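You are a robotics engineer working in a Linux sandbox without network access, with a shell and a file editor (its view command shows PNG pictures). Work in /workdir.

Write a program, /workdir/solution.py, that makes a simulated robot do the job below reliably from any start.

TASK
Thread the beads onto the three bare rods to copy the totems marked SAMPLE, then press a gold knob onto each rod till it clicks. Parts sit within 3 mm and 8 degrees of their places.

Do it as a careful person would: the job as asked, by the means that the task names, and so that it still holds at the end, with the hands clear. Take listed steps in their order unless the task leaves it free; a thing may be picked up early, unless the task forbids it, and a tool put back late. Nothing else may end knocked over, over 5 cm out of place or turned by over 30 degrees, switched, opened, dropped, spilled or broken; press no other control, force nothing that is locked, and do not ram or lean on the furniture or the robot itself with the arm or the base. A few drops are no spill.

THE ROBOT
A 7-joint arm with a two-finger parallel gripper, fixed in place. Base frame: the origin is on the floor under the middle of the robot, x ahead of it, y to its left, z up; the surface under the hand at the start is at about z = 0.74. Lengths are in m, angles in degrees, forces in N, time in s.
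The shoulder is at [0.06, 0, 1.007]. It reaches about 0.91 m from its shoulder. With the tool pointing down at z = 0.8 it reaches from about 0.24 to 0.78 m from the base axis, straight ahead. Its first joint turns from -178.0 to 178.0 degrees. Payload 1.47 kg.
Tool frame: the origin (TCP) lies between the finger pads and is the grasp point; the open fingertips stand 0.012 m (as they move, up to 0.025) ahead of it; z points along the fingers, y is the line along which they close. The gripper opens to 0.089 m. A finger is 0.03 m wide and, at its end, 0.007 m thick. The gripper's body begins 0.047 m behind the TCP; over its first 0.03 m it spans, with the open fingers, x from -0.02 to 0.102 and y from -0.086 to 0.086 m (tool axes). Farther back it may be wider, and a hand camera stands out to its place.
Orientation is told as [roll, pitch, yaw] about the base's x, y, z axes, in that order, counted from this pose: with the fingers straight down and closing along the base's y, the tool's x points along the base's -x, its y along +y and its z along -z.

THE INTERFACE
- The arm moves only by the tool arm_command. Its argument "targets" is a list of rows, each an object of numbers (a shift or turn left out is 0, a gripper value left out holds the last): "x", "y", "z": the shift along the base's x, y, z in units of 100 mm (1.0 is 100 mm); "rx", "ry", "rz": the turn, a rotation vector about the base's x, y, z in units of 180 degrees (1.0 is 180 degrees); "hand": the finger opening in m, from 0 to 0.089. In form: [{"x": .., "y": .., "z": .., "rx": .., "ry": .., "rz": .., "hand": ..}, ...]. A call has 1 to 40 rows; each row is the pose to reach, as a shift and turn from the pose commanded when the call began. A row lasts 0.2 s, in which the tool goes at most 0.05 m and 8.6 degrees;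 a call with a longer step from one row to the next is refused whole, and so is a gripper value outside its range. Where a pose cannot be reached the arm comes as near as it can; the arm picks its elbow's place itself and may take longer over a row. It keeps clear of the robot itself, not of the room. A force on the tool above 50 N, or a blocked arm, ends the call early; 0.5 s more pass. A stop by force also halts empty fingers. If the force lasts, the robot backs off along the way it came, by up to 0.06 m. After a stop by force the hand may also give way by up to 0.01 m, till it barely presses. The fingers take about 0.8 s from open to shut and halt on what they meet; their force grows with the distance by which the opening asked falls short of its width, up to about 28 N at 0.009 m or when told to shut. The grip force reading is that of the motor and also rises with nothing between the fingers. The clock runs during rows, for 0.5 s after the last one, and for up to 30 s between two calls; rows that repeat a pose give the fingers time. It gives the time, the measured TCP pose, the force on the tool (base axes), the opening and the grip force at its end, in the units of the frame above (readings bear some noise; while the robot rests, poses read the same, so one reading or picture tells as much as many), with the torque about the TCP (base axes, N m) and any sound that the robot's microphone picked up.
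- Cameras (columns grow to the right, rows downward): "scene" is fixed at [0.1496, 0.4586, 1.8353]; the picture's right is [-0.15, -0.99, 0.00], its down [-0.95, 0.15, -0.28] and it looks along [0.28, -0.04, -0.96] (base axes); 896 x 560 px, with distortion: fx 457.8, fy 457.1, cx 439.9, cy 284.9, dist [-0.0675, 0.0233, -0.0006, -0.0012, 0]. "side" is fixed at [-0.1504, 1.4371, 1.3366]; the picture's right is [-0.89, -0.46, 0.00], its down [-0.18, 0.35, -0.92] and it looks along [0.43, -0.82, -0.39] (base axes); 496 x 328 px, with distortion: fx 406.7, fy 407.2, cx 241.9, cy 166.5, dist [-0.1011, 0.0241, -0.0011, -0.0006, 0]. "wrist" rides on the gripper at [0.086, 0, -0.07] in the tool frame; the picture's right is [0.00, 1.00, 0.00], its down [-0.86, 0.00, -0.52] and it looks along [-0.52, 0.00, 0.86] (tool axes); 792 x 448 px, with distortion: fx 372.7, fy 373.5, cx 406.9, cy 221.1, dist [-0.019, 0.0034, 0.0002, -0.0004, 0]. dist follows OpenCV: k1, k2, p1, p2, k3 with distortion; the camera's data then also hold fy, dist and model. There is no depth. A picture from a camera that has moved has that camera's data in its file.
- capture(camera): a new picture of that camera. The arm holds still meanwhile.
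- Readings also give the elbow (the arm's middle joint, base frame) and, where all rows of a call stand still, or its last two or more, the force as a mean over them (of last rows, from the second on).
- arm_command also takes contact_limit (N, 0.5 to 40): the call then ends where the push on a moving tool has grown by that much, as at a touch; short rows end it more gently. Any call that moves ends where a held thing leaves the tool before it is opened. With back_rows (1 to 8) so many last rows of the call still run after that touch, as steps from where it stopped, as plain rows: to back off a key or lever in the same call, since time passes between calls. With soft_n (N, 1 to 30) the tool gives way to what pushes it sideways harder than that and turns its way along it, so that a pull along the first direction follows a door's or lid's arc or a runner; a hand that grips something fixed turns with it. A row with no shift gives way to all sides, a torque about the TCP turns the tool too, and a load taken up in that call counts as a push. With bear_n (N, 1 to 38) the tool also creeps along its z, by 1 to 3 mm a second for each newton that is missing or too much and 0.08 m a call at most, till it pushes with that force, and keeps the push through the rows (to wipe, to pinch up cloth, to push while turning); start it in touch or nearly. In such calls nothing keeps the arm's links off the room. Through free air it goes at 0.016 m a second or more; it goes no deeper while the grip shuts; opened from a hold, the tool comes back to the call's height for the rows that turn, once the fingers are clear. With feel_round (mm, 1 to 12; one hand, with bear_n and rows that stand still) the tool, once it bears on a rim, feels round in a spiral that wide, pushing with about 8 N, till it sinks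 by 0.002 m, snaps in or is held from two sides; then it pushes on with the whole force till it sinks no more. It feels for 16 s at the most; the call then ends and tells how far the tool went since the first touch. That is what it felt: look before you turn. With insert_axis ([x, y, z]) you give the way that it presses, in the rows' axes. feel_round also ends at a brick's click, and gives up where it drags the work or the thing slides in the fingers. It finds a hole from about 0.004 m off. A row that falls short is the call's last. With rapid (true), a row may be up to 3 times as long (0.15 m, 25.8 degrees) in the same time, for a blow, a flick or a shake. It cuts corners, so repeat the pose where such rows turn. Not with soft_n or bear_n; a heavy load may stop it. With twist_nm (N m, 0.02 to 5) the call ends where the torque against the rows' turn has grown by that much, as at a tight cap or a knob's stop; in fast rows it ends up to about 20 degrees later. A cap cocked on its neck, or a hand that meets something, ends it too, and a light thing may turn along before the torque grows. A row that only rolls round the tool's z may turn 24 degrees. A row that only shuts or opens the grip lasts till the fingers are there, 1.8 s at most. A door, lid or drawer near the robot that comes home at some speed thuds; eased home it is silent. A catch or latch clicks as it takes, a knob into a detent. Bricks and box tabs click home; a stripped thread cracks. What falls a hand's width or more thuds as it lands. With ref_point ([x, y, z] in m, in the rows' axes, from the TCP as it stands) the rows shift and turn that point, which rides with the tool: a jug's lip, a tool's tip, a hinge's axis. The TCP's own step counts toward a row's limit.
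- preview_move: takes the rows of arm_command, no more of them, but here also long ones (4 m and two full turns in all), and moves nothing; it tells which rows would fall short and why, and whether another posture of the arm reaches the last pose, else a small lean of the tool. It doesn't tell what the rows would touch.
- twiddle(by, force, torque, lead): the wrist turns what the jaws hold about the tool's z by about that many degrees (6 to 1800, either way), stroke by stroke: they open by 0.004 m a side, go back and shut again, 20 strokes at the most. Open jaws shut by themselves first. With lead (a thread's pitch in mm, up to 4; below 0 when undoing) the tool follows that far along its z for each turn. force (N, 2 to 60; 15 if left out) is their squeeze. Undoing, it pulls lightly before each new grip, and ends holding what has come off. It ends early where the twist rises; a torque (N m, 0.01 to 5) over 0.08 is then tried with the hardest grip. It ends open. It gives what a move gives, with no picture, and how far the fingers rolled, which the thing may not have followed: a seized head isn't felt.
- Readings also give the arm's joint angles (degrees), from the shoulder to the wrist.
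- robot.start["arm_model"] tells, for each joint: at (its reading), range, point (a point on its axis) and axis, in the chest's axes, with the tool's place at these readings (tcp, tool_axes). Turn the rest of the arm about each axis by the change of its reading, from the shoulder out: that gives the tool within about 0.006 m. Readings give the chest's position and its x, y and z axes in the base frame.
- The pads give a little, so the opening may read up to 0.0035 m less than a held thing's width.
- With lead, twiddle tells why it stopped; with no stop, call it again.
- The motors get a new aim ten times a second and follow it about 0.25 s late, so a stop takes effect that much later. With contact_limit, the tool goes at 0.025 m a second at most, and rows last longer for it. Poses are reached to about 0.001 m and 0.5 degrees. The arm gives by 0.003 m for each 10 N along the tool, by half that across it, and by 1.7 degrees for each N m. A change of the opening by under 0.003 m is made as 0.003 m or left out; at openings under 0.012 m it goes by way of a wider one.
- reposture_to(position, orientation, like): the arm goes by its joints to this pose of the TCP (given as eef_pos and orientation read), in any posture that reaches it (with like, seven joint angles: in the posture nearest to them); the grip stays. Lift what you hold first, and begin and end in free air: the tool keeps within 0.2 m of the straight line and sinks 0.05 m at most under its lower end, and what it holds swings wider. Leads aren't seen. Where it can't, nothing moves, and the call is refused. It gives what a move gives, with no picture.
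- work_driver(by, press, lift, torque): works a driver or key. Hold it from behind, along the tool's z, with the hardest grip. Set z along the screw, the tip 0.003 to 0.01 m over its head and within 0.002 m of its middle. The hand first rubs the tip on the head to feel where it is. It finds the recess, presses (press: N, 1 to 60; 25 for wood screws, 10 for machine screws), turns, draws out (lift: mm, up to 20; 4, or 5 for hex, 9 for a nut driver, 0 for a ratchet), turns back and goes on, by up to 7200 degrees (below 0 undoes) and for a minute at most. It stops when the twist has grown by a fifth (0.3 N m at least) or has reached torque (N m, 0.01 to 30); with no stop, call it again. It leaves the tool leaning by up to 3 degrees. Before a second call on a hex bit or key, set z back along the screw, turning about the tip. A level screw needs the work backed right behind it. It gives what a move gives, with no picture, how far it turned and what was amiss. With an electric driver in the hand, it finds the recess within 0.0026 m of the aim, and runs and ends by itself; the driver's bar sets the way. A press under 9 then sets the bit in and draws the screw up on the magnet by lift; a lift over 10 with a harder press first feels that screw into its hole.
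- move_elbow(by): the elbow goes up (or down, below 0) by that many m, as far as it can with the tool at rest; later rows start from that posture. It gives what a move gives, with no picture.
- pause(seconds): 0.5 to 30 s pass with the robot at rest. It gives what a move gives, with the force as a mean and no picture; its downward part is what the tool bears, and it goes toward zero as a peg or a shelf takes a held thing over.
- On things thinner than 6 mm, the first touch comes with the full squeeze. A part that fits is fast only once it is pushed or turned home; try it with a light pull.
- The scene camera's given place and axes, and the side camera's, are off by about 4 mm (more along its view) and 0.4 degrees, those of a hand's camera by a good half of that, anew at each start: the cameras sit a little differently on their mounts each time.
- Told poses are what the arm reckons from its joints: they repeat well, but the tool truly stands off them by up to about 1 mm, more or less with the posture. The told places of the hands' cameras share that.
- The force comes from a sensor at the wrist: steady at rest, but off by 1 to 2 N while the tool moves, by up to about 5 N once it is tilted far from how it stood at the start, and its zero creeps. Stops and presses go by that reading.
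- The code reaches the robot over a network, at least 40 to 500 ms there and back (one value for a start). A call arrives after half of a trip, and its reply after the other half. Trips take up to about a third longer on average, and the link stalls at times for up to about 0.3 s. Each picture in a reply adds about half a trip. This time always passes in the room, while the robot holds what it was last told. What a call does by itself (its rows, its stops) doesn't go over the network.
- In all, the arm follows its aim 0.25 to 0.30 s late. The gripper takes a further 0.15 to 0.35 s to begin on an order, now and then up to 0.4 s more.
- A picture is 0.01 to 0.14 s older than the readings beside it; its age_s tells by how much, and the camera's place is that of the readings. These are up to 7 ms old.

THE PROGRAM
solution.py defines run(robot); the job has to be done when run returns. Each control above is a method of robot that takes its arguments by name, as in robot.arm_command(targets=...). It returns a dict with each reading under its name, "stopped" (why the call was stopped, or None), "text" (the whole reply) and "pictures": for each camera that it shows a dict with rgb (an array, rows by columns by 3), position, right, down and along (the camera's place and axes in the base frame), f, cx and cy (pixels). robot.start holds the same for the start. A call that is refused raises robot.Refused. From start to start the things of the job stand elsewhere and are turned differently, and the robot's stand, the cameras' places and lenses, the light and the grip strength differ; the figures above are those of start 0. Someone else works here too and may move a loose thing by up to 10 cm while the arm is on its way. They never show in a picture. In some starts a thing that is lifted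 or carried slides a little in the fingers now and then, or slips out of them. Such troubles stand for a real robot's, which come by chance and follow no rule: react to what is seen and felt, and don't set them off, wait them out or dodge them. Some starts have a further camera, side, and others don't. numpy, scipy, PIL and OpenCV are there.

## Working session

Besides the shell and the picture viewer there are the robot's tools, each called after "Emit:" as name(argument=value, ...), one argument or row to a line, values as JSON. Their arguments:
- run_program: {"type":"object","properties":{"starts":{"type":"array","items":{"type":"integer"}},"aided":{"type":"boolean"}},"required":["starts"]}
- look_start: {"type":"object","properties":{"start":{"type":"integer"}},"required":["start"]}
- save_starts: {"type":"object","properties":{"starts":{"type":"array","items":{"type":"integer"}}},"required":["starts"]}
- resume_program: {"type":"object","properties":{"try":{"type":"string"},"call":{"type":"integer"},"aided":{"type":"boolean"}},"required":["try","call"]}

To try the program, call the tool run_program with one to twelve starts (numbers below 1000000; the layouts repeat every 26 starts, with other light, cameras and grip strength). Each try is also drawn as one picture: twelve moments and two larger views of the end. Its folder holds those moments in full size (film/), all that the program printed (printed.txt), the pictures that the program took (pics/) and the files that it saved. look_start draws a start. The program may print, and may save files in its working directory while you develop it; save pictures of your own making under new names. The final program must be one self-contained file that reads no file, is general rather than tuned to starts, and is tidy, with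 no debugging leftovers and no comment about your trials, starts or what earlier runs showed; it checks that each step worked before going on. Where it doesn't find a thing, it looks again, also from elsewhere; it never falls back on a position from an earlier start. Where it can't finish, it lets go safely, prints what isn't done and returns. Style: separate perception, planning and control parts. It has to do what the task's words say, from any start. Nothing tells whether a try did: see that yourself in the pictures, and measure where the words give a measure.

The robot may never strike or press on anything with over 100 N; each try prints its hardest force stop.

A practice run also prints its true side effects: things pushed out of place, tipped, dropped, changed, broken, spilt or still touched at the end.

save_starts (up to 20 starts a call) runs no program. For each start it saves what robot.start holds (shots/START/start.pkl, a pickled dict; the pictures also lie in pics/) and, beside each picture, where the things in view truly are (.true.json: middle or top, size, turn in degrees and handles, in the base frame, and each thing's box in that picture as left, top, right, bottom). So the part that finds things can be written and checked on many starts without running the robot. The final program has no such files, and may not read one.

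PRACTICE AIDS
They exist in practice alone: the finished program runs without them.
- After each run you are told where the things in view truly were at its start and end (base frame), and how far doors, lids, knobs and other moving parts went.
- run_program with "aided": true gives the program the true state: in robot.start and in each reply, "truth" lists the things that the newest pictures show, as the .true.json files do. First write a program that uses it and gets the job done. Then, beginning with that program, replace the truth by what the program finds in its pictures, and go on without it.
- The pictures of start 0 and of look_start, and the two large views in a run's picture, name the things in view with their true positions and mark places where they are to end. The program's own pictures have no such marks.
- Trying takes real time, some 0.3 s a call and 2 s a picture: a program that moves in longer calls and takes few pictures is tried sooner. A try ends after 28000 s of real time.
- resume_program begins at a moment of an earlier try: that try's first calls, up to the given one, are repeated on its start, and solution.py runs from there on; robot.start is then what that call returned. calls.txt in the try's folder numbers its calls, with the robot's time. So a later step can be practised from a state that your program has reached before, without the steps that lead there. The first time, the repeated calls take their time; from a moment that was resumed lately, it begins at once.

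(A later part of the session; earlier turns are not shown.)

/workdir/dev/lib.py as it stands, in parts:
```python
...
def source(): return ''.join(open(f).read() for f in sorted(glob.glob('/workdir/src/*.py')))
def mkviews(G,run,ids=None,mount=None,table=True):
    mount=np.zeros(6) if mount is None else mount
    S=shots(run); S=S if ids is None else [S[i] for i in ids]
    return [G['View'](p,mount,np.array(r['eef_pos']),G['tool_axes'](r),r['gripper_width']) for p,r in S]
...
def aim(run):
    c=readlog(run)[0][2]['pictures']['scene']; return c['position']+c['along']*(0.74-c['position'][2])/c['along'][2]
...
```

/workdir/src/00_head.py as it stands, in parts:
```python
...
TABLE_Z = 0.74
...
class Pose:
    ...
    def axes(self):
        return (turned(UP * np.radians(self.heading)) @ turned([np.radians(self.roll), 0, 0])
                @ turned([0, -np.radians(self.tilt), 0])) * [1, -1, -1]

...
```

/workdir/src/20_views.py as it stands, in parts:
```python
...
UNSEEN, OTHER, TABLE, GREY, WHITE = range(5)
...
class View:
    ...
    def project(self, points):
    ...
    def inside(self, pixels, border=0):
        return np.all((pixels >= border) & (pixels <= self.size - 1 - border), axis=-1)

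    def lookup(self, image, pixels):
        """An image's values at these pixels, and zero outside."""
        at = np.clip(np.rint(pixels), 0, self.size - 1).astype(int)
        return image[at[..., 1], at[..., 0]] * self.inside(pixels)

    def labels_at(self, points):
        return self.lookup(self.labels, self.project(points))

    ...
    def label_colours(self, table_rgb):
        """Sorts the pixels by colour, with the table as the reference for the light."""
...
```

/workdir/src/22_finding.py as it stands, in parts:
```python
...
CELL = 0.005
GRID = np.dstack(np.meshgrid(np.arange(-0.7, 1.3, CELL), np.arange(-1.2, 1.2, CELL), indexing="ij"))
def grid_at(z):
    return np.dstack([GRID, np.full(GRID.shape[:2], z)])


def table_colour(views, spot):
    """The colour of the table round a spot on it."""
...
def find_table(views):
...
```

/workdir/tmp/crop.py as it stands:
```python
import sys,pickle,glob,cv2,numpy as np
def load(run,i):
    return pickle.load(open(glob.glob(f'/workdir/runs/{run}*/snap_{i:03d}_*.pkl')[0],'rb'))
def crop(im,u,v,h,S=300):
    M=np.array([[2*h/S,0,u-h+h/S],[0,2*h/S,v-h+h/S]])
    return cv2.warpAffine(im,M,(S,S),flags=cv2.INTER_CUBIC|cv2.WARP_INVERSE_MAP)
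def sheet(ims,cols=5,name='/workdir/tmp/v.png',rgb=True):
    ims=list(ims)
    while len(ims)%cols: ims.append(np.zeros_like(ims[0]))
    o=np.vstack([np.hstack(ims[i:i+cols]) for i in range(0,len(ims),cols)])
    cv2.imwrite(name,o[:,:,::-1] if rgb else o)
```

```bash
cd /workdir && cat src/20_views.py src/22_finding.py
```

```text
# ======================================================================================
# Perception: pictures, colours and edges
# ======================================================================================

UNSEEN, OTHER, TABLE, GREY, WHITE = range(5)
PAINTS = {"red": (-6, 14, 0.58), "orange": (14, 32, 0.62), "yellow": (32, 62, 0.58), "green": (80, 165, 0.25),
          "blue": (-160, -110, 0.3), "pink": (-50, -6, 0.33)}  # least hue, most hue, least saturation
LABELS = {"white": WHITE} | {name: WHITE + 1 + i for i, name in enumerate(PAINTS)}
TABLE_TINT = np.float32([1.0, 0.8, 0.65])  # the table's colour under a neutral light


class View:
    """A picture of the wrist camera. `mount` holds the correction of the camera's seat, which all views share."""

    def __init__(self, picture, mount, tcp, axes, opening):
        self.rgb, self.mount = picture["rgb"], mount
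        self.tcp, self.tool_axes = tcp, axes
        self.told_position = np.array(picture["position"], float)
        u, _, vt = np.linalg.svd(np.array([picture["right"], picture["down"], picture["along"]], float))
        self.told_axes = u @ vt
        self.focal = np.array([picture["f"], picture.get("fy", picture["f"])])
        self.middle = np.array([picture["cx"], picture["cy"]])
        self.distortion = np.array(picture.get("dist", np.zeros(5)), float)
        self.size = np.array(self.rgb.shape[1::-1])
        self.tones = cv2.cvtColor(self.rgb.astype(np.float32), cv2.COLOR_RGB2YCrCb) * np.float32([0.5, 1, 1])
        self.hidden = self.mask([box_corners(*box) @ axes.T + tcp for box in finger_boxes(opening)], grow=4)
        self.labels = self.near_paint = self.brightness = None

    @property
    def position(self):
        return self.told_position + self.mount[:3] @ self.told_axes

    @property
    def axes(self):
        return turned(self.mount[3:]) @ self.told_axes

    def depth(self, points):
        return (points - self.position) @ self.axes[2]

    def scale(self, point):
        """Pixels per metre at a point."""
        return self.focal[0] / max(self.depth(point), 1e-3)

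    def project(self, points):
        local = (points - self.position) @ self.axes.T
        x, y = (np.clip(local[..., i] / np.maximum(local[..., 2], 1e-3), -3, 3) for i in (0, 1))
        k1, k2, p1, p2, k3 = self.distortion
        rr = np.minimum(x * x + y * y, 3.0)
        gain = 1 + rr * (k1 + rr * (k2 + rr * k3))
        bent = [x * gain + 2 * p1 * x * y + p2 * (rr + 2 * x * x), y * gain + 2 * p2 * x * y + p1 * (rr + 2 * y * y)]
        return np.stack(bent, axis=-1) * self.focal + self.middle

    def on_level(self, pixel, z):
        """Where the ray of a pixel meets a level plane."""
        plain = ((np.asarray(pixel, float) - self.middle) / self.focal).reshape(1, 1, 2)
        ray = np.r_[cv2.undistortPoints(plain, np.eye(3), self.distortion).ravel(), 1.0] @ self.axes
        return self.position + ray * (z - self.position[2]) / min(ray[2], -1e-3)

    def inside(self, pixels, border=0):
        return np.all((pixels >= border) & (pixels <= self.size - 1 - border), axis=-1)

    def lookup(self, image, pixels):
        """An image's values at these pixels, and zero outside."""
        at = np.clip(np.rint(pixels), 0, self.size - 1).astype(int)
        return image[at[..., 1], at[..., 0]] * self.inside(pixels)

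    def labels_at(self, points):
        return self.lookup(self.labels, self.project(points))

    def mask(self, clouds, grow=0):
        """The pixels covered by convex things."""
        image = np.zeros(self.size[::-1], np.uint8)
        for cloud in clouds:
            cv2.fillConvexPoly(image, cv2.convexHull(np.rint(self.project(cloud)).astype(np.int32)), 1)
        return grown(image, grow)

    def showing(self, patch):
        """The same view with nothing in it but a patch of pixels."""
        plain = copy.copy(self)
        plain.tones = cv2.GaussianBlur(np.float32(patch) * 30, (0, 0), 1.0)[..., None].repeat(3, axis=2)
        return plain

    def outline(self, cloud, step=2.5):
        """Points along the outline of a convex thing, their pixels and the outward normals."""
        corners = self.project(cloud)
        order = cv2.convexHull(corners.astype(np.float32), returnPoints=False)[:, 0]
        order = np.r_[order, order[0]]
        sides = np.diff(corners[order], axis=0)
        lengths = np.maximum(np.linalg.norm(sides, axis=1), 1e-9)
        ends = np.cumsum(lengths)
        along = np.linspace(0, ends[-1], int(np.clip(ends[-1] / step, 20, 400)), endpoint=False)
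        i = np.searchsorted(ends, along, side="right")
        share = ((along - ends[i]) / lengths[i] + 1)[:, None]
        points = cloud[order[i]] * (1 - share) + cloud[order[i + 1]] * share
        return points, self.project(points), sides[i, ::-1] * [1, -1] / lengths[i, None]

    def edge_offsets(self, pixels, normals, reach):
        """How far along each normal the likeliest edge lies; NaN where there is none."""
        offsets = np.arange(-reach - 2, reach + 2.01, 0.5)
        profile = 0
        for aside in (-1, 0, 1):
            at = pixels[:, None] + aside * (normals[:, ::-1] * [1, -1])[:, None] + offsets[:, None] * normals[:, None]
            profile += cv2.remap(self.tones, at.astype(np.float32), None, cv2.INTER_CUBIC, borderMode=cv2.BORDER_REPLICATE)
        slope = np.linalg.norm(gaussian_filter1d(profile, 1.5, axis=1, order=1, mode="nearest"), axis=2) * 2 / 3
        inner = slope[:, 1:-1]
        peaks = (inner >= slope[:, :-2]) & (inner > slope[:, 2:]) & (np.abs(offsets[1:-1]) <= reach) & (inner > 1.2)
        merit = peaks * inner * np.exp(-0.5 * (offsets[1:-1] / reach) ** 2)
        best, rows = merit.argmax(axis=1) + 1, np.arange(len(pixels))
        before, peak, after = (slope[rows, best + k] for k in (-1, 0, 1))
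        found = offsets[best] + 0.25 * (before - after) / np.minimum(before - 2 * peak + after, -1e-6)
        return np.where(merit.max(axis=1) > 0, found, np.nan)

    def label_colours(self, table_rgb):
        """Sorts the pixels by colour, with the table as the reference for the light."""
        balanced = cv2.GaussianBlur(self.rgb.astype(np.float32), (0, 0), 0.8) * np.float32(TABLE_TINT / table_rgb)
        hue, saturation, value = cv2.split(cv2.cvtColor(balanced, cv2.COLOR_RGB2HSV))
        hue = wrap(hue)
        coarse = np.uint8(np.clip(cv2.resize(value, None, fx=0.125, fy=0.125, interpolation=cv2.INTER_AREA) * 100, 0, 255))
        surround = cv2.resize(cv2.medianBlur(coarse, 31), tuple(self.size)) / 100
        labels = np.full(value.shape, OTHER, np.uint8)
        labels[(np.abs(hue - 26) < 10) & (np.abs(saturation - 0.35) < 0.13) & (np.abs(value - 1) < 0.55)] = TABLE
        labels[(saturation < 0.18) & (value > 0.25) & (value < 1.1)] = GREY
        labels[(saturation < 0.3) & (value > 1.22 * np.maximum(surround, 0.9))] = WHITE
        for name, (low, high, least) in PAINTS.items():
            labels[(hue >= low) & (hue < high) & (saturation > least) & (value > 0.16)] = LABELS[name]
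        labels[self.hidden] = UNSEEN
        self.labels, self.brightness = labels, value
        self.near_paint = grown(cv2.morphologyEx(np.uint8(labels >= WHITE), cv2.MORPH_OPEN, np.ones((3, 3))), 5)


def grown(image, by):
    return cv2.dilate(np.uint8(image), cv2.getStructuringElement(cv2.MORPH_ELLIPSE, (2 * by + 1,) * 2)) > 0


def motions(*columns):
    """The ways in which a fit may move a thing, each as a likely (shift, turn) or just a shift."""
    return np.array([np.r_[np.ravel(column), np.zeros(3)][:6] for column in columns]).T


SLIDING = motions([0.02, 0, 0], [0, 0.02, 0])
SLIDING_AND_TURNING = motions([0.02, 0, 0], [0, 0.02, 0], [0, 0, 0, 0, 0, 0.5])
MOUNT_PLAY = np.diag([0.003] * 3 + [0.005] * 3)


def measure_edges(view, thing, reach):
    """The visible contour points of a thing, their normals and the offsets of the edges from them."""
    found = []
    for points, pixels, normals, inset in thing.contours(view, reach):
        free = view.inside(pixels, border=3) & ~view.lookup(view.hidden, pixels)
        if free.any():
            offsets = view.edge_offsets(pixels[free] - inset * normals[free], normals[free], reach)
            found.append((points[free], normals[free], offsets))
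    return [np.concatenate(part) for part in zip(*found)] if found else (np.zeros((0, 3)), np.zeros((0, 2)), np.zeros(0))


def misfit(view, thing):
    """The mean distance between a thing's contours and the edges: 0 to 2, in pixels, less strict close up."""
    offsets = measure_edges(view, thing, 3)[2] / max(1.0, view.scale(thing.centre) / 1500)
    return float(np.mean(np.fmin(np.abs(offsets), 2.0))) if len(offsets) > 10 else 2.0


def fit_to_edges(sightings, freedom, reaches, mount=None):
    """Moves things, and the camera's seat if given, till their contours lie on the edges in the pictures.

    `sightings` lists (view, thing), `freedom` maps each thing to its motions, and
    `reaches` tells for each round how many pixels away an edge is looked for.
    """
    slots, count = {}, 0
    for thing, ways in freedom.items():
        slots[thing], count = slice(count, count + ways.shape[1]), count + ways.shape[1]
    moved = np.zeros(count) if mount is None else np.r_[np.zeros(count), mount / MOUNT_PLAY.diagonal()]
    for reach in reaches:
        slopes, gaps = [], []
        for view, thing in sightings:
            points, normals, offsets = measure_edges(view, thing, reach)
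            hit = ~np.isnan(offsets)
            local = (points[hit] - view.position) @ view.axes.T
            pull = normals[hit] * view.focal / local[:, 2:]
            pull = np.c_[pull, -(pull * local[:, :2]).sum(axis=1) / local[:, 2]]
            slope = np.zeros((len(local), len(moved)))
            outward = pull @ view.axes
            slope[:, slots[thing]] = np.c_[outward, np.cross(points[hit] - thing.centre, outward)] @ freedom[thing]
            if mount is not None:
                slope[:, count:] = np.c_[-pull, np.cross(local, pull)] @ MOUNT_PLAY
            slopes.append(slope)
            gaps.append(offsets[hit])
        slopes, gaps, step = np.concatenate(slopes), np.concatenate(gaps), np.zeros(len(moved))
        for tolerance in np.maximum(0.4, reach / np.array([1.5, 3.0, 5.0, 5.0])):
            weighted = slopes.T / (1 + ((gaps - slopes @ step) / tolerance) ** 2) / max(1.5, reach / 2) ** 2
            step = np.linalg.solve(weighted @ slopes + np.eye(len(moved)), weighted @ gaps - moved)
        moved += step
        for thing, ways in freedom.items():
            thing.nudge(*np.split(ways @ step[slots[thing]], 2))
        if mount is not None:
            mount += MOUNT_PLAY @ step[count:]


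# ======================================================================================
# Perception: finding the table, the plates and the loose parts
# ======================================================================================

CELL = 0.005
GRID = np.dstack(np.meshgrid(np.arange(-0.7, 1.3, CELL), np.arange(-1.2, 1.2, CELL), indexing="ij"))


def grid_at(z):
    return np.dstack([GRID, np.full(GRID.shape[:2], z)])


def table_colour(views, spot):
    """The colour of the table round a spot on it."""
    points = grid_at(TABLE_Z)[np.linalg.norm(GRID - spot[:2], axis=2) < 0.2]
    colours = []
    for view in views:
        pixels = view.project(points)
        at = np.rint(pixels[view.inside(pixels) & ~view.lookup(view.hidden, pixels)]).astype(int)
        colours.append(view.rgb[at[:, 1], at[:, 0]])
    return np.median(np.concatenate(colours), axis=0)


@dataclass(eq=False)
class Table:
    """The table top as a rectangle; its second axis points to the wall behind it."""
    centre: np.ndarray
    axes: np.ndarray
    half: np.ndarray

    def margin(self, points):
        """How far points lie inside the edges."""
        return np.min(self.half - np.abs((points - self.centre)[..., :2] @ self.axes.T), axis=-1)

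    def from_wall(self, points):
        return self.half[1] - (points - self.centre)[..., :2] @ self.axes[1]


def find_table(views):
    votes = sum(np.select([labels == TABLE, labels == UNSEEN], [1, 0], -1)
                for labels in (view.labels_at(grid_at(TABLE_Z)) for view in views))
    top = cv2.morphologyEx(np.uint8(votes > 0), cv2.MORPH_OPEN, np.ones((5, 5)))
    outline = max(cv2.findContours(top, cv2.RETR_EXTERNAL, cv2.CHAIN_APPROX_SIMPLE)[0], key=cv2.contourArea)
    corners = cv2.boxPoints(cv2.minAreaRect(outline))[:, ::-1] * CELL + GRID[0, 0]
    sides = np.array(sorted([corners[1] - corners[0], corners[2] - corners[1]], key=np.linalg.norm, reverse=True))
    centre = np.r_[corners.mean(axis=0), TABLE_Z]
    sides[1] *= np.sign(sides[1] @ (centre - SHOULDER)[:2])
    return Table(centre, unit(sides), np.linalg.norm(sides, axis=1) / 2)


def best_match(evidence, pattern, allowed):
    """Where a pattern(along, across) fits a map best: its score, place and heading."""
    offsets = np.dstack(np.meshgrid(*[np.arange(-32, 33) * CELL] * 2, indexing="ij"))
    best = (-np.inf, None, None)
    for heading in range(0, 180, 4):
        kernel = pattern(offsets @ level(heading)[:2], offsets @ level(heading + 90)[:2])
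        scores = np.where(allowed, cv2.filter2D(np.float32(evidence), -1, np.float32(kernel)), -np.inf)
        cell = np.unravel_index(scores.argmax(), scores.shape)
        best = max(best, (scores[cell], GRID[cell], float(heading)), key=lambda match: match[0])
    return best


def find_base(views, table):
    """The grey plate that lies on the table, or None."""
    def pattern(along, across):
        out = np.maximum(np.abs(along) - PLATE_HALF[0], np.abs(across) - PLATE_HALF[1])
        face, ring = out < 0, (out > 0) & (out < 0.025)
        return (face / face.sum() - ring / ring.sum()) / 2

    maps = np.array([view.labels_at(grid_at(PLATE_TOP)) for view in views])
    evidence = ((maps == GREY).sum(axis=0) - (maps == TABLE).sum(axis=0)) / np.maximum((maps != UNSEEN).sum(axis=0), 1)
    score, place, heading = best_match(evidence, pattern, table.margin(grid_at(TABLE_Z)) > 0.02)
    if score < 0.4:
        return None
    base = Plate(np.r_[place, PLATE_TOP], heading)
    fit_to_edges([(view, base) for view in views], {base: SLIDING_AND_TURNING}, (8, 4, 2))
    return base


def find_sample(views, table):
    """The row of three coloured columns, headed from left to right as the robot sees it, or None."""
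    def pattern(along, across):
        spots = sum(np.hypot(along - k * ROD_SPACING, across) < 0.011 for k in (-1, 0, 1))
        return spots / spots.sum()

    allowed = table.margin(grid_at(TABLE_Z)) > -0.02
    painted = seen = 0
    for z in SAMPLE_TOP + np.arange(0.005, 0.12, 0.01):
        labels = np.array([view.labels_at(grid_at(z)[allowed]) for view in views])
        painted, seen = painted + (labels >= WHITE).sum(axis=0), seen + (labels != UNSEEN).sum(axis=0)
    evidence = np.zeros(allowed.shape)
    evidence[allowed] = painted / np.maximum(seen, 10)
    score, place, heading = best_match(evidence, pattern, allowed)
    if score < 0.55:
        return None
    centre = np.r_[place, SAMPLE_TOP]
    return Plate(centre, heading if sind(heading - azimuth(centre)) < 0 else heading - 180)


def resting(colour, shape, spot, axis):
    """A part with this axis whose lowest point touches the table."""
    part = Part(colour, shape, spot, unit(axis))
    part.centre = part.centre + UP * (TABLE_Z - part.cloud[:, 2].min())
    return part


def leaning(lean, heading):
    return cosd(lean) * UP + sind(lean) * level(heading)


def colour_blobs(view, ignored):
    """The colour and the convex outline of each patch of paint; gold counts as yellow."""
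    labels = np.where(ignored, UNSEEN, view.labels)
    for colour, label in LABELS.items():
        patch = labels == label
        if colour == "yellow":
            patch |= (labels == LABELS["orange"]) & (view.brightness < 0.9)
        patch = cv2.morphologyEx(np.uint8(patch), cv2.MORPH_CLOSE, np.ones((3, 3)))
        for contour in cv2.findContours(patch, cv2.RETR_EXTERNAL, cv2.CHAIN_APPROX_SIMPLE)[0]:
            hull = cv2.convexHull(contour)
            if cv2.contourArea(hull) > 60:
                yield colour, hull


def centroid(polygon):
    moments = cv2.moments(np.float32(polygon))
    return np.array([moments["m10"], moments["m01"]]) / moments["m00"]


def best_fit(view, colour, hull, guesses, keep):
    """Of these (shape, axis) guesses, the part that suits a patch best, after its misfit."""
    middle, area, fits = centroid(hull), cv2.contourArea(hull), []
    for shape, axis in guesses:
        part = resting(colour, shape, view.on_level(middle, TABLE_Z + 0.012), axis)
        pixels = view.outline(part.cloud)[1]
        part.centre = part.centre + view.on_level(middle, part.centre[2]) - view.on_level(centroid(pixels), part.centre[2])
        if 0.45 < area / cv2.contourArea(np.float32(pixels)) < 1.3:
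            fits.append((misfit(view, part), part))
    fits = [part for _, part in sorted(fits, key=lambda fit: fit[0])[:keep]]
    for part in fits:
        freedom = SLIDING if abs(part.axis[2]) > 0.999 else SLIDING_AND_TURNING
        if part.shape is BALL and freedom is not SLIDING:
            freedom = np.c_[freedom, motions(np.r_[0, 0, 0, 0.2 * unit(np.cross(UP, part.axis))])]
        fit_to_edges([(view, part)], {part: freedom}, (max(4, round(0.004 * view.scale(part.centre))), 4, 2))
    return min(((misfit(view, part), part) for part in fits), key=lambda fit: fit[0], default=(2.0, None))


STANDING = [(shape, UP) for shape in BEAD_SHAPES]
LYING_KNOB = [(KNOB, leaning(90 + KNOB_DROOP, heading)) for heading in range(0, 360, 15)]
FALLEN = ([(shape, level(heading)) for shape in (BARREL, DIAMOND, DISC) for heading in range(0, 180, 15)]
          + [(BALL, leaning(lean, heading)) for lean in (45, 65, 85) for heading in range(0, 360, 15)]
          + [(BELL, -UP)])


def detect_parts(view, table, ignored):
    """The loose parts that a picture shows whole, each with its misfit."""
    found = []
    for colour, hull in colour_blobs(view, ignored):
        patch = cv2.fillConvexPoly(np.zeros(view.labels.shape, np.uint8), hull, 1) > 0
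        rim = view.labels[grown(patch, 4) & ~patch]
        cut = not view.inside(hull[:, 0], border=2).all() or np.mean(rim == UNSEEN) > 0.1
        glare = colour == "white" and np.mean(rim > WHITE) > 0.2
        if cut or glare or table.margin(view.on_level(centroid(hull), TABLE_Z + 0.012)) < 0:
            continue
        fits = [best_fit(view, colour, hull, STANDING, 5)]
        if colour == "yellow":  # a knob's highlights outshine its outline, so it is fitted to the plain patch
            fits.append(best_fit(view.showing(patch), "gold", hull, LYING_KNOB + [(KNOB, UP)], 3))
        if min(fit[0] for fit in fits) > 0.6:
            error, part = best_fit(view, colour, hull, FALLEN, 5)
            fits.append((error + 0.2, part))
        error, part = min(fits, key=lambda fit: fit[0])
        if error < 0.85:
            found.append((part, error))
    return found
```

```bash
cd /workdir && cat src/30_planning.py src/40_control.py dev/rec.py dev/lib.py dev/exp_survey.py
```

```text
# ======================================================================================
# Planning: reach, clearance and routes
# ======================================================================================

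UPPER_ARM, FOREARM, FOREARM_KINK = 0.2977, 0.3512, 12.75
FLANGE_TO_TCP, WRIST_OFFSET = 0.247, 0.076
LINK_RADIUS = 0.08


@dataclass
class Posture:
    """The arm with its elbow up."""
    elbow: np.ndarray
    wrist: np.ndarray
    stretch: float  # from the shoulder to the wrist
    wrist_roll: float
    wrist_bend: float
    hand_roll: float

    @property
    def feasible(self):
        return (0.17 < self.stretch < 0.638 and abs(self.wrist_roll) < 125 and 14 < self.wrist_bend < 150
                and abs(self.hand_roll) < 165)


def posture_for(pose):
    x, _, z = pose.axes.T
    wrist = flange = pose.p - FLANGE_TO_TCP * z
    for _ in range(8):
        stretch = np.linalg.norm(wrist - SHOULDER)
        outward, left = unit(wrist - SHOULDER), level(azimuth(wrist) + 90)
        along = min((stretch ** 2 + UPPER_ARM ** 2 - FOREARM ** 2) / (2 * stretch), UPPER_ARM)
        elbow = SHOULDER + along * outward + np.sqrt(max(UPPER_ARM ** 2 - along ** 2, 0)) * np.cross(outward, left)
        forearm = turned(left * np.radians(FOREARM_KINK)) @ unit(wrist - elbow)
        ahead = unit(forearm - (forearm @ z) * z + 1e-9)
        wrist = (wrist + 3 * (flange - WRIST_OFFSET * ahead)) / 4
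    hinge = np.cross(ahead, z)
    wrist_roll = np.degrees(np.arctan2(np.cross(left, hinge) @ forearm, left @ hinge))
    hand_roll = np.degrees(np.arctan2(np.cross(ahead, x) @ z, ahead @ x))
    return Posture(elbow, wrist, stretch, wrist_roll, angle_between(forearm, z), wrap(hand_roll + pose.turn) - pose.turn)


def column(centre, r, low, high):
    """Points on an upright cylinder."""
    heights = np.linspace(low, high, int((high - low) / 0.01) + 2)
    return np.concatenate([circle(r, z, max(6, int(r * 600))) for z in heights]) + at_height(centre, 0)


def slab(plate, half, low, high):
    """Points on the sides and the top of a block that lies along a plate."""
    xs, ys = (np.linspace(-h, h, int(h / 0.006) + 1) for h in half)
    top = np.array([[x, y, 0.0] for x in xs for y in ys])
    rim = top[(np.abs(top[:, :2]) > half - 1e-6).any(axis=1)]
    layers = [top + UP * high] + [rim + UP * z for z in np.arange(low, high, 0.015)]
    return plate.place(np.concatenate(layers) - UP * plate.centre[2])


@dataclass(eq=False)
class Room:
    """What the arm must keep clear of: points on the things, the table and the wall."""
    points: np.ndarray
    table: Table

    def clearance(self, pose, opening):
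        """The least gap, up to 0.05 m, that the hand and the forearm leave."""
        axes, boxes, posture = pose.axes, hand_boxes(opening), posture_for(pose)
        corners = np.array([box_corners(*box) for box in boxes]) @ axes.T + pose.p
        gaps = [0.05, corners[-4:, :, 2].min() - TABLE_Z, self.table.from_wall(corners).min(),
                posture.wrist[2] - LINK_RADIUS - TABLE_Z]
        near = np.all((self.points > corners.min(axis=(0, 1)) - 0.05) & (self.points < corners.max(axis=(0, 1)) + 0.05), axis=1)
        local = ((self.points[near] - pose.p) @ axes)[:, None]
        out = np.maximum(boxes[:, 0] - local, local - boxes[:, 1])
        gaps.append(np.min(np.linalg.norm(np.maximum(out, 0), axis=2) + np.minimum(out.max(axis=2), 0), initial=1.0))
        link = posture.elbow - posture.wrist
        share = np.clip((self.points - posture.wrist) @ link / (link @ link), 0, 1)[:, None]
        gaps.append(np.min(np.linalg.norm(self.points - posture.wrist - share * link, axis=1), initial=1.0) - LINK_RADIUS)
        return min(gaps)


def camera_pose(position, looking, tilt, twist=0.0):
    """The tool pose that puts the camera at a place, with the fingers toward `looking` and below its view."""
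    pose = Pose.headed(position, looking + 180 + twist, tilt)
    return pose.moved_to(position - pose.axes @ CAMERA_SEAT)


def survey_poses(heading, side, shift=0.0):
    """A near and a far sweep that together show the table round this heading."""
    near = [(0.40, 1.10, 25, side * a) for a in (45, 0, -45)]
    far = [(0.56, 1.14, 50, side * a) for a in (-51, -17, 17, 51)]
    return [Pose(around_shoulder(r, np.clip(heading + a + shift, -112, 112), z), 0, tilt) for r, z, tilt, a in near + far]


def calibration_poses(spot, side):
    """Views of one spot from all round."""
    spot = around_shoulder(np.clip(radius(spot), 0.40, 0.52), azimuth(spot), 1.0)
    return [Pose(spot + UP * lift, side * turn, tilt)
            for turn, tilt, lift in ((-135, 0, 0.0), (-45, 10, 0.04), (45, 0, -0.02), (135, -15, 0.03))]


def sample_poses(sample, room):
    """Level views of the sample's front, the squarest first."""
    poses = []
    for aslant in (0, 15, -15, 30, -30, 42, -42):
        looking = sample.heading + 90 + aslant
        for twist in (0, 15, -15):
            pose = camera_pose(at_height(sample.centre, 1.02) - 0.29 * level(looking), looking, -52, twist)
            if abs(pose.turn) < 150 and posture_for(pose).feasible and room.clearance(pose, 0.0) > 0.025:
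                poses.append(pose)
                break
    return poses


# ======================================================================================
# Control
# ======================================================================================

ROW_LENGTH, ROW_ANGLE, MOST_ROWS = 0.045, 8.0, 40


def steps_along(route, step=ROW_LENGTH):
    """The poses, one for each row, that lead along a route with a soft start and stop."""
    poses = []
    for a, b in zip(route, route[1:]):
        length, angle = a.span(b)
        count = int(np.ceil(max(length / step, angle / ROW_ANGLE, 1e-6)))
        shares = (np.arange(count) + 0.5) / count if count > 1 else []
        poses += [a.blend(b, share) for share in shares] + [b]
    return poses


class Arm:
    """Moves the arm and keeps track of the pose that it was last told."""

    def __init__(self, robot):
        self.robot = robot
        self.reading = robot.start
        self.pose = Pose(np.array(robot.start["eef_pos"]), -robot.start["joint angles"][6])
        self._adopt_measured_pose()

    @property
    def position(self):
        return np.array(self.reading["eef_pos"])

    @property
    def axes(self):
        return tool_axes(self.reading)

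    @property
    def opening(self):
        return self.reading["gripper_width"]

    @property
    def force(self):
        return np.array(self.reading["ft_force"])

    def _adopt_measured_pose(self):
        self.told_p, self.told_axes = self.position, self.axes
        self.pose = Pose.from_axes(self.told_p, self.told_axes, self.pose.turn)

    def _rows(self, poses, hand=None):
        rows = []
        for pose in poses:
            shift = (pose.p - self.told_p) * 10
            turn = Rotation.from_matrix(pose.axes @ self.told_axes.T).as_rotvec() / np.pi
            rows.append(dict(zip(("x", "y", "z", "rx", "ry", "rz"), map(float, (*shift, *turn)))))
            if hand is not None:
                rows[-1]["hand"] = float(np.clip(hand, 0.0, FULL_OPENING))
        return rows

    def _send(self, poses, hand=None, loaded=False, **options):
        """One call. Tells whether the tool came to its last pose."""
        self.reading = self.robot.arm_command(targets=self._rows(poses, hand), **options)
        goal = poses[-1]
        miss = self.position - goal.p
        twist = Rotation.from_matrix(self.axes @ goal.axes.T).as_rotvec()
        arrived = np.linalg.norm(miss) < 0.003 and np.linalg.norm(twist) < np.radians(1.5)
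        if self.reading["stopped"] or not (arrived or loaded):
            self.pose = goal
            self._adopt_measured_pose()
            return False
        trust = 0.3 if arrived and not loaded else 0.0
        self.pose, self.told_p, self.told_axes = goal, goal.p + trust * miss, turned(trust * twist) @ goal.axes
        return True

    def follow(self, route, hand=None, step=ROW_LENGTH):
        """Goes through free air by these poses."""
        poses = steps_along([self.pose] + route, step) + route[-1:]
        for i in range(0, len(poses), MOST_ROWS):
            if not self._send(poses[i:i + MOST_ROWS], hand):
                raise Trouble(self.reading["stopped"] or "the arm fell short of its goal")

    def reposture(self, pose):
        """Goes to a pose in the plain posture, with the elbow up and the wrist unwound."""
        orientation = Rotation.from_matrix(pose.axes * [-1, 1, -1]).as_euler("xyz", degrees=True)
        like = [azimuth(pose.p), -20.0, 0.0, 110.0, 0.0, 80.0, -pose.turn]
        self.reading = self.robot.reposture_to(position=pose.p.tolist(), orientation=orientation.tolist(), like=like)
        self.pose = pose
        self._adopt_measured_pose()

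    def picture(self):
        return self.robot.capture(camera="wrist")["pictures"]["wrist"]


class Recorder:
    def __init__(s,robot):
        import pickle; s.r=robot; s.start=robot.start; s.Refused=robot.Refused; s.f=open('log.pkl','wb'); s.pk=pickle; s.put('start',{},robot.start)
    def put(s,name,kw,r):
        r=dict(r); r.pop('text',None) if name=='arm_command' else None
        if r.get('pictures'): r['pictures']={k:dict(v,rgb=cv2.imencode('.png',v['rgb'],[cv2.IMWRITE_PNG_COMPRESSION,1])[1]) for k,v in r['pictures'].items()}
        s.pk.dump((name,kw,r),s.f); s.f.flush()
    def __getattr__(s,name):
        def call(**kw):
            try: r=getattr(s.r,name)(**kw)
            except s.r.Refused as e:
                s.put(name,kw,{'refused':str(e)}); raise
            s.put(name,kw,r); return r
        return call
_run=run
def run(robot): _run(Recorder(robot))
import sys,glob,pickle,json,cv2,numpy as np,time
sys.path.insert(0,'/workdir/tmp')
from crop import crop,sheet
np.set_printoptions(suppress=True,precision=4,linewidth=170)
def readlog(run):
    f=open(glob.glob(f'/workdir/runs/{run}*/log.pkl')[0] if not run.startswith('/') else run+'/log.pkl','rb'); out=[]
    while True:
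        try: out.append(pickle.load(f))
        except (EOFError,pickle.UnpicklingError): return out
def dec(p): return dict(p,rgb=cv2.imdecode(p['rgb'],1))
def shots(run):
    out=[]; last=None
    for n,kw,r in readlog(run):
        if 'eef_pos' in r: last=r
        if n=='capture': out.append((dec(r['pictures']['wrist']),last))
    return out
def truth(start):
    T={}
    for f in glob.glob(f'/workdir/shots/{start%26}/pics/*.true.json'):
        for t in json.load(open(f))['things']: T[t['name'].replace(' bead','')]=t
    return T
def source(): return ''.join(open(f).read() for f in sorted(glob.glob('/workdir/src/*.py')))
def mkviews(G,run,ids=None,mount=None,table=True):
    mount=np.zeros(6) if mount is None else mount
    S=shots(run); S=S if ids is None else [S[i] for i in ids]
    return [G['View'](p,mount,np.array(r['eef_pos']),G['tool_axes'](r),r['gripper_width']) for p,r in S]
PAL=np.array([[0,0,0],[50,50,50],[130,100,80],[140,140,160],[255,255,255],[255,0,0],[255,128,0],[255,255,0],[0,200,0],[0,80,255],[255,100,220]],np.uint8)
def aim(run):
    c=readlog(run)[0][2]['pictures']['scene']; return c['position']+c['along']*(0.74-c['position'][2])/c['along'][2]
def show(G,v,things,ctr=None,h=None,S=260,reach=3,gamma=0.8,text=None):
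    C=[c for t in things for c in t.contours(v,reach)]; allp=np.concatenate([c[1] for c in C])
    ctr=(allp.min(0)+allp.max(0))/2 if ctr is None else ctr; h=np.ptp(allp,axis=0).max()*0.62+2 if h is None else h
    im=crop((255*(v.rgb/255.)**gamma).astype(np.uint8),ctr[0],ctr[1],h,S).copy(); T=lambda x:tuple(np.round(((x-ctr+h)*S/(2*h)-0.5)*16).astype(int))
    for p in allp: cv2.circle(im,T(p),8,(0,255,255),-1,cv2.LINE_AA,4)
    for t in things:
        P,N,O=G['measure_edges'](v,t,reach); k=~np.isnan(O)
        for p in v.project(P[k])+N[k]*O[k,None]: cv2.circle(im,T(p),8,(255,0,0),-1,cv2.LINE_AA,4)
    if text: cv2.putText(im,text,(3,14),0,0.45,(255,255,0),1)
    return im

def run(robot):
    arm=Arm(robot); c=robot.start['pictures']['scene']; spot=c['position']+c['along']*(TABLE_Z-c['position'][2])/c['along'][2]; a0=azimuth(spot)
    arm.follow([arm.pose.moved_to(at_height(arm.pose.p,1.12))],hand=0)
    poses=survey_poses(a0,1 if azimuth(arm.pose.p)>a0 else -1); mount=np.zeros(6)
    arm.reposture(poses[0]); V=[]
    def look(q,hand=0): arm.follow([q],hand); return View(arm.picture(),mount,arm.position,arm.axes,arm.opening)
    V=[look(q) for q in poses]; tc=table_colour(V,spot)
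    for v in V: v.label_colours(tc)
    tb=find_table(V); b=find_base(V,tb); sm=find_sample(V,tb)
    tb=Table(sm.centre,np.eye(2),np.array([5,5.]))
    room=Room(np.concatenate([slab(sm,SAMPLE_HALF,TABLE_Z,1.035),slab(b,PLATE_HALF,TABLE_Z,0.92)]),tb)
    sp=sample_poses(sm,room); side=np.sign(sp[0].turn); sp=[q for q in sp if q.turn*side>0]
    for q in calibration_poses(b.centre,side):
        if room.clearance(q,0)>0.02: look(q)
        else: print('skip')
    for q in (sp[0],sp[-1]):
        arm.follow([arm.pose.moved_to(at_height(arm.pose.p,1.1)),q.moved_to(at_height(q.p,1.1))]); look(q)
    print(arm.reading['clock'])
```

```bash
cd /workdir && ls runs shots | head -80; cat tmp/det.py; cat tmp/crop.py; cat tmp/pr.sh; ls tmp
```

```text
runs:
002_start1
004_start0
005_start0
006_start21
007_start21
008_start21
009_start21
010_start21
011_start26
011_start30
011_start33
012_start27
012_start34
012_start39
012_start48

shots:
0
1
10
11
12
13
14
15
16
17
18
19
2
20
21
22
23
24
25
3
4
5
6
7
8
9
import sys; sys.path.insert(0,'/workdir/dev')
from lib import *
exec(source()); G=globals(); ims=[]
for s in (26,30,33):
    run=f'011_start{s}'; V=mkviews(G,run); tc=table_colour(V,aim(run))
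    for v in V: v.label_colours(tc)
    tb=find_table(V); sm=find_sample(V,tb); T=truth(s); out=[]; t=time.time()
    for v in V:
        ig=v.mask([sm.place(box_corners((-.135,-.05,-.11),(.135,.05,0))),sm.place(box_corners((-.115,-.03,0),(.115,.03,.18)))])
        for p,e in detect_parts(v,tb,ig):
            n=min(T,key=lambda n:np.linalg.norm(np.array(T[n]['centre'])[:2]-p.centre[:2])); d=np.linalg.norm(np.array(T[n]['centre'])[:2]-p.centre[:2])
            ok=p.axis[2]>.99 and (d<0.01 and n==p.name or d>0.02 and p.name in('yellow ball','pink ball','red disc','green disc'))
            out.append(f"{e:.2f}" if ok else f"[{p.name} {e:.2f} {p.axis[2]:.1f}{' WRONG '+n if d<0.02 else ''}]" if p.shape is not KNOB or d<0.02 else f"k{e:.2f}")
            if not ok: ims.append(show(G,v,[p],S=160,text=f'{p.name} {e:.2f}'))
    print(s,round(time.time()-t,2),' '.join(out))
sheet(ims[:36],12)
import sys,pickle,glob,cv2,numpy as np
def load(run,i):
    return pickle.load(open(glob.glob(f'/workdir/runs/{run}*/snap_{i:03d}_*.pkl')[0],'rb'))
def crop(im,u,v,h,S=300):
    M=np.array([[2*h/S,0,u-h+h/S],[0,2*h/S,v-h+h/S]])
    return cv2.warpAffine(im,M,(S,S),flags=cv2.INTER_CUBIC|cv2.WARP_INVERSE_MAP)
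def sheet(ims,cols=5,name='/workdir/tmp/v.png',rgb=True):
    ims=list(ims)
    while len(ims)%cols: ims.append(np.zeros_like(ims[0]))
    o=np.vstack([np.hstack(ims[i:i+cols]) for i in range(0,len(ims),cols)])
    cv2.imwrite(name,o[:,:,::-1] if rgb else o)
#!/bin/bash
sed -e 's/stopped in row \([0-9]*\): the force on the tool changed.*got"}/STOP\1/' -e 's/ q \[[^]]*\]//' -e "s/{'mean force': \[[^]]*\]}//" /workdir/runs/$1*/printed.txt | cut -c1-${2:-220}
col.py
col2.py
crop.py
det.py
fing.py
he21.pkl
m0.png
m12.png
m18.png
m24.png
m6.png
mont.py
pr.sh
shape.py
sheet.py
t.py
top.py
v.png
```

View /workdir/start0/pics/000_scene.png

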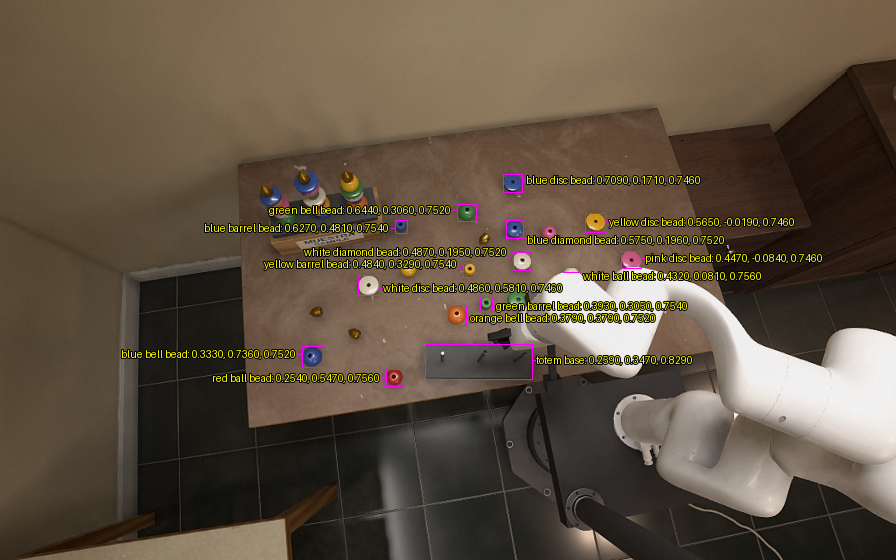

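```bash
cd /workdir && cat > tmp/t.py <<'EOF'
import sys; sys.path.insert(0,'/workdir/dev')
from lib import *
exec(source()); G=globals(); ims=[]
for run in ('011_start26','011_start30','011_start33','012_start27','012_start34','012_start39'):
    V=mkviews(G,run,range(7)); tc=table_colour(V,aim(run))
    for v in V: v.label_colours(tc)
    # ortho mosaic
    g=grid_at(TABLE_Z); acc=np.zeros(g.shape); n=np.zeros(g.shape[:2])
    for v in V:
        px=v.project(g); ok=v.inside(px)&~v.lookup(v.hidden,px)
        b=cv2.GaussianBlur(v.rgb,(0,0),1.5)
        at=np.clip(np.rint(px),0,v.size-1).astype(int); acc+=b[at[...,1],at[...,0]]*ok[...,None]; n+=ok
    m=(acc/np.maximum(n,1)[...,None]); m=(255*(m/255)**0.7).astype(np.uint8)
    votes = sum(np.select([labels == TABLE, labels == UNSEEN], [1, 0], -1) for labels in (view.labels_at(g) for view in V))
    tb=find_table(V); c=np.array([tb.centre[:2]+tb.axes[0]*tb.half[0]*a+tb.axes[1]*tb.half[1]*b for a,b in((1,1),(1,-1),(-1,-1),(-1,1))])
    m=m.copy(); cv2.polylines(m,[np.int32((c-GRID[0,0])[:,::-1]/CELL)],True,(0,255,0))
    ims+=[m[::-1,::-1],np.uint8(np.dstack([np.clip(128+votes*40,0,255)]*3))[::-1,::-1]]
    print(run,tc,tb.half*2)
sheet(ims,4)
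EOF
python3 tmp/t.py
```

```text
011_start26 [112.  91.  69.] [1.4119 1.0964]
011_start30 [137. 107.  84.] [1.31 0.7 ]
011_start33 [140. 107.  86.] [1.225 0.735]
012_start27 [164. 132. 111.] [1.3833 0.7081]
012_start34 [169. 139. 118.] [1.4027 0.7512]
012_start39 [137. 108.  92.] [1.2   0.695]
```

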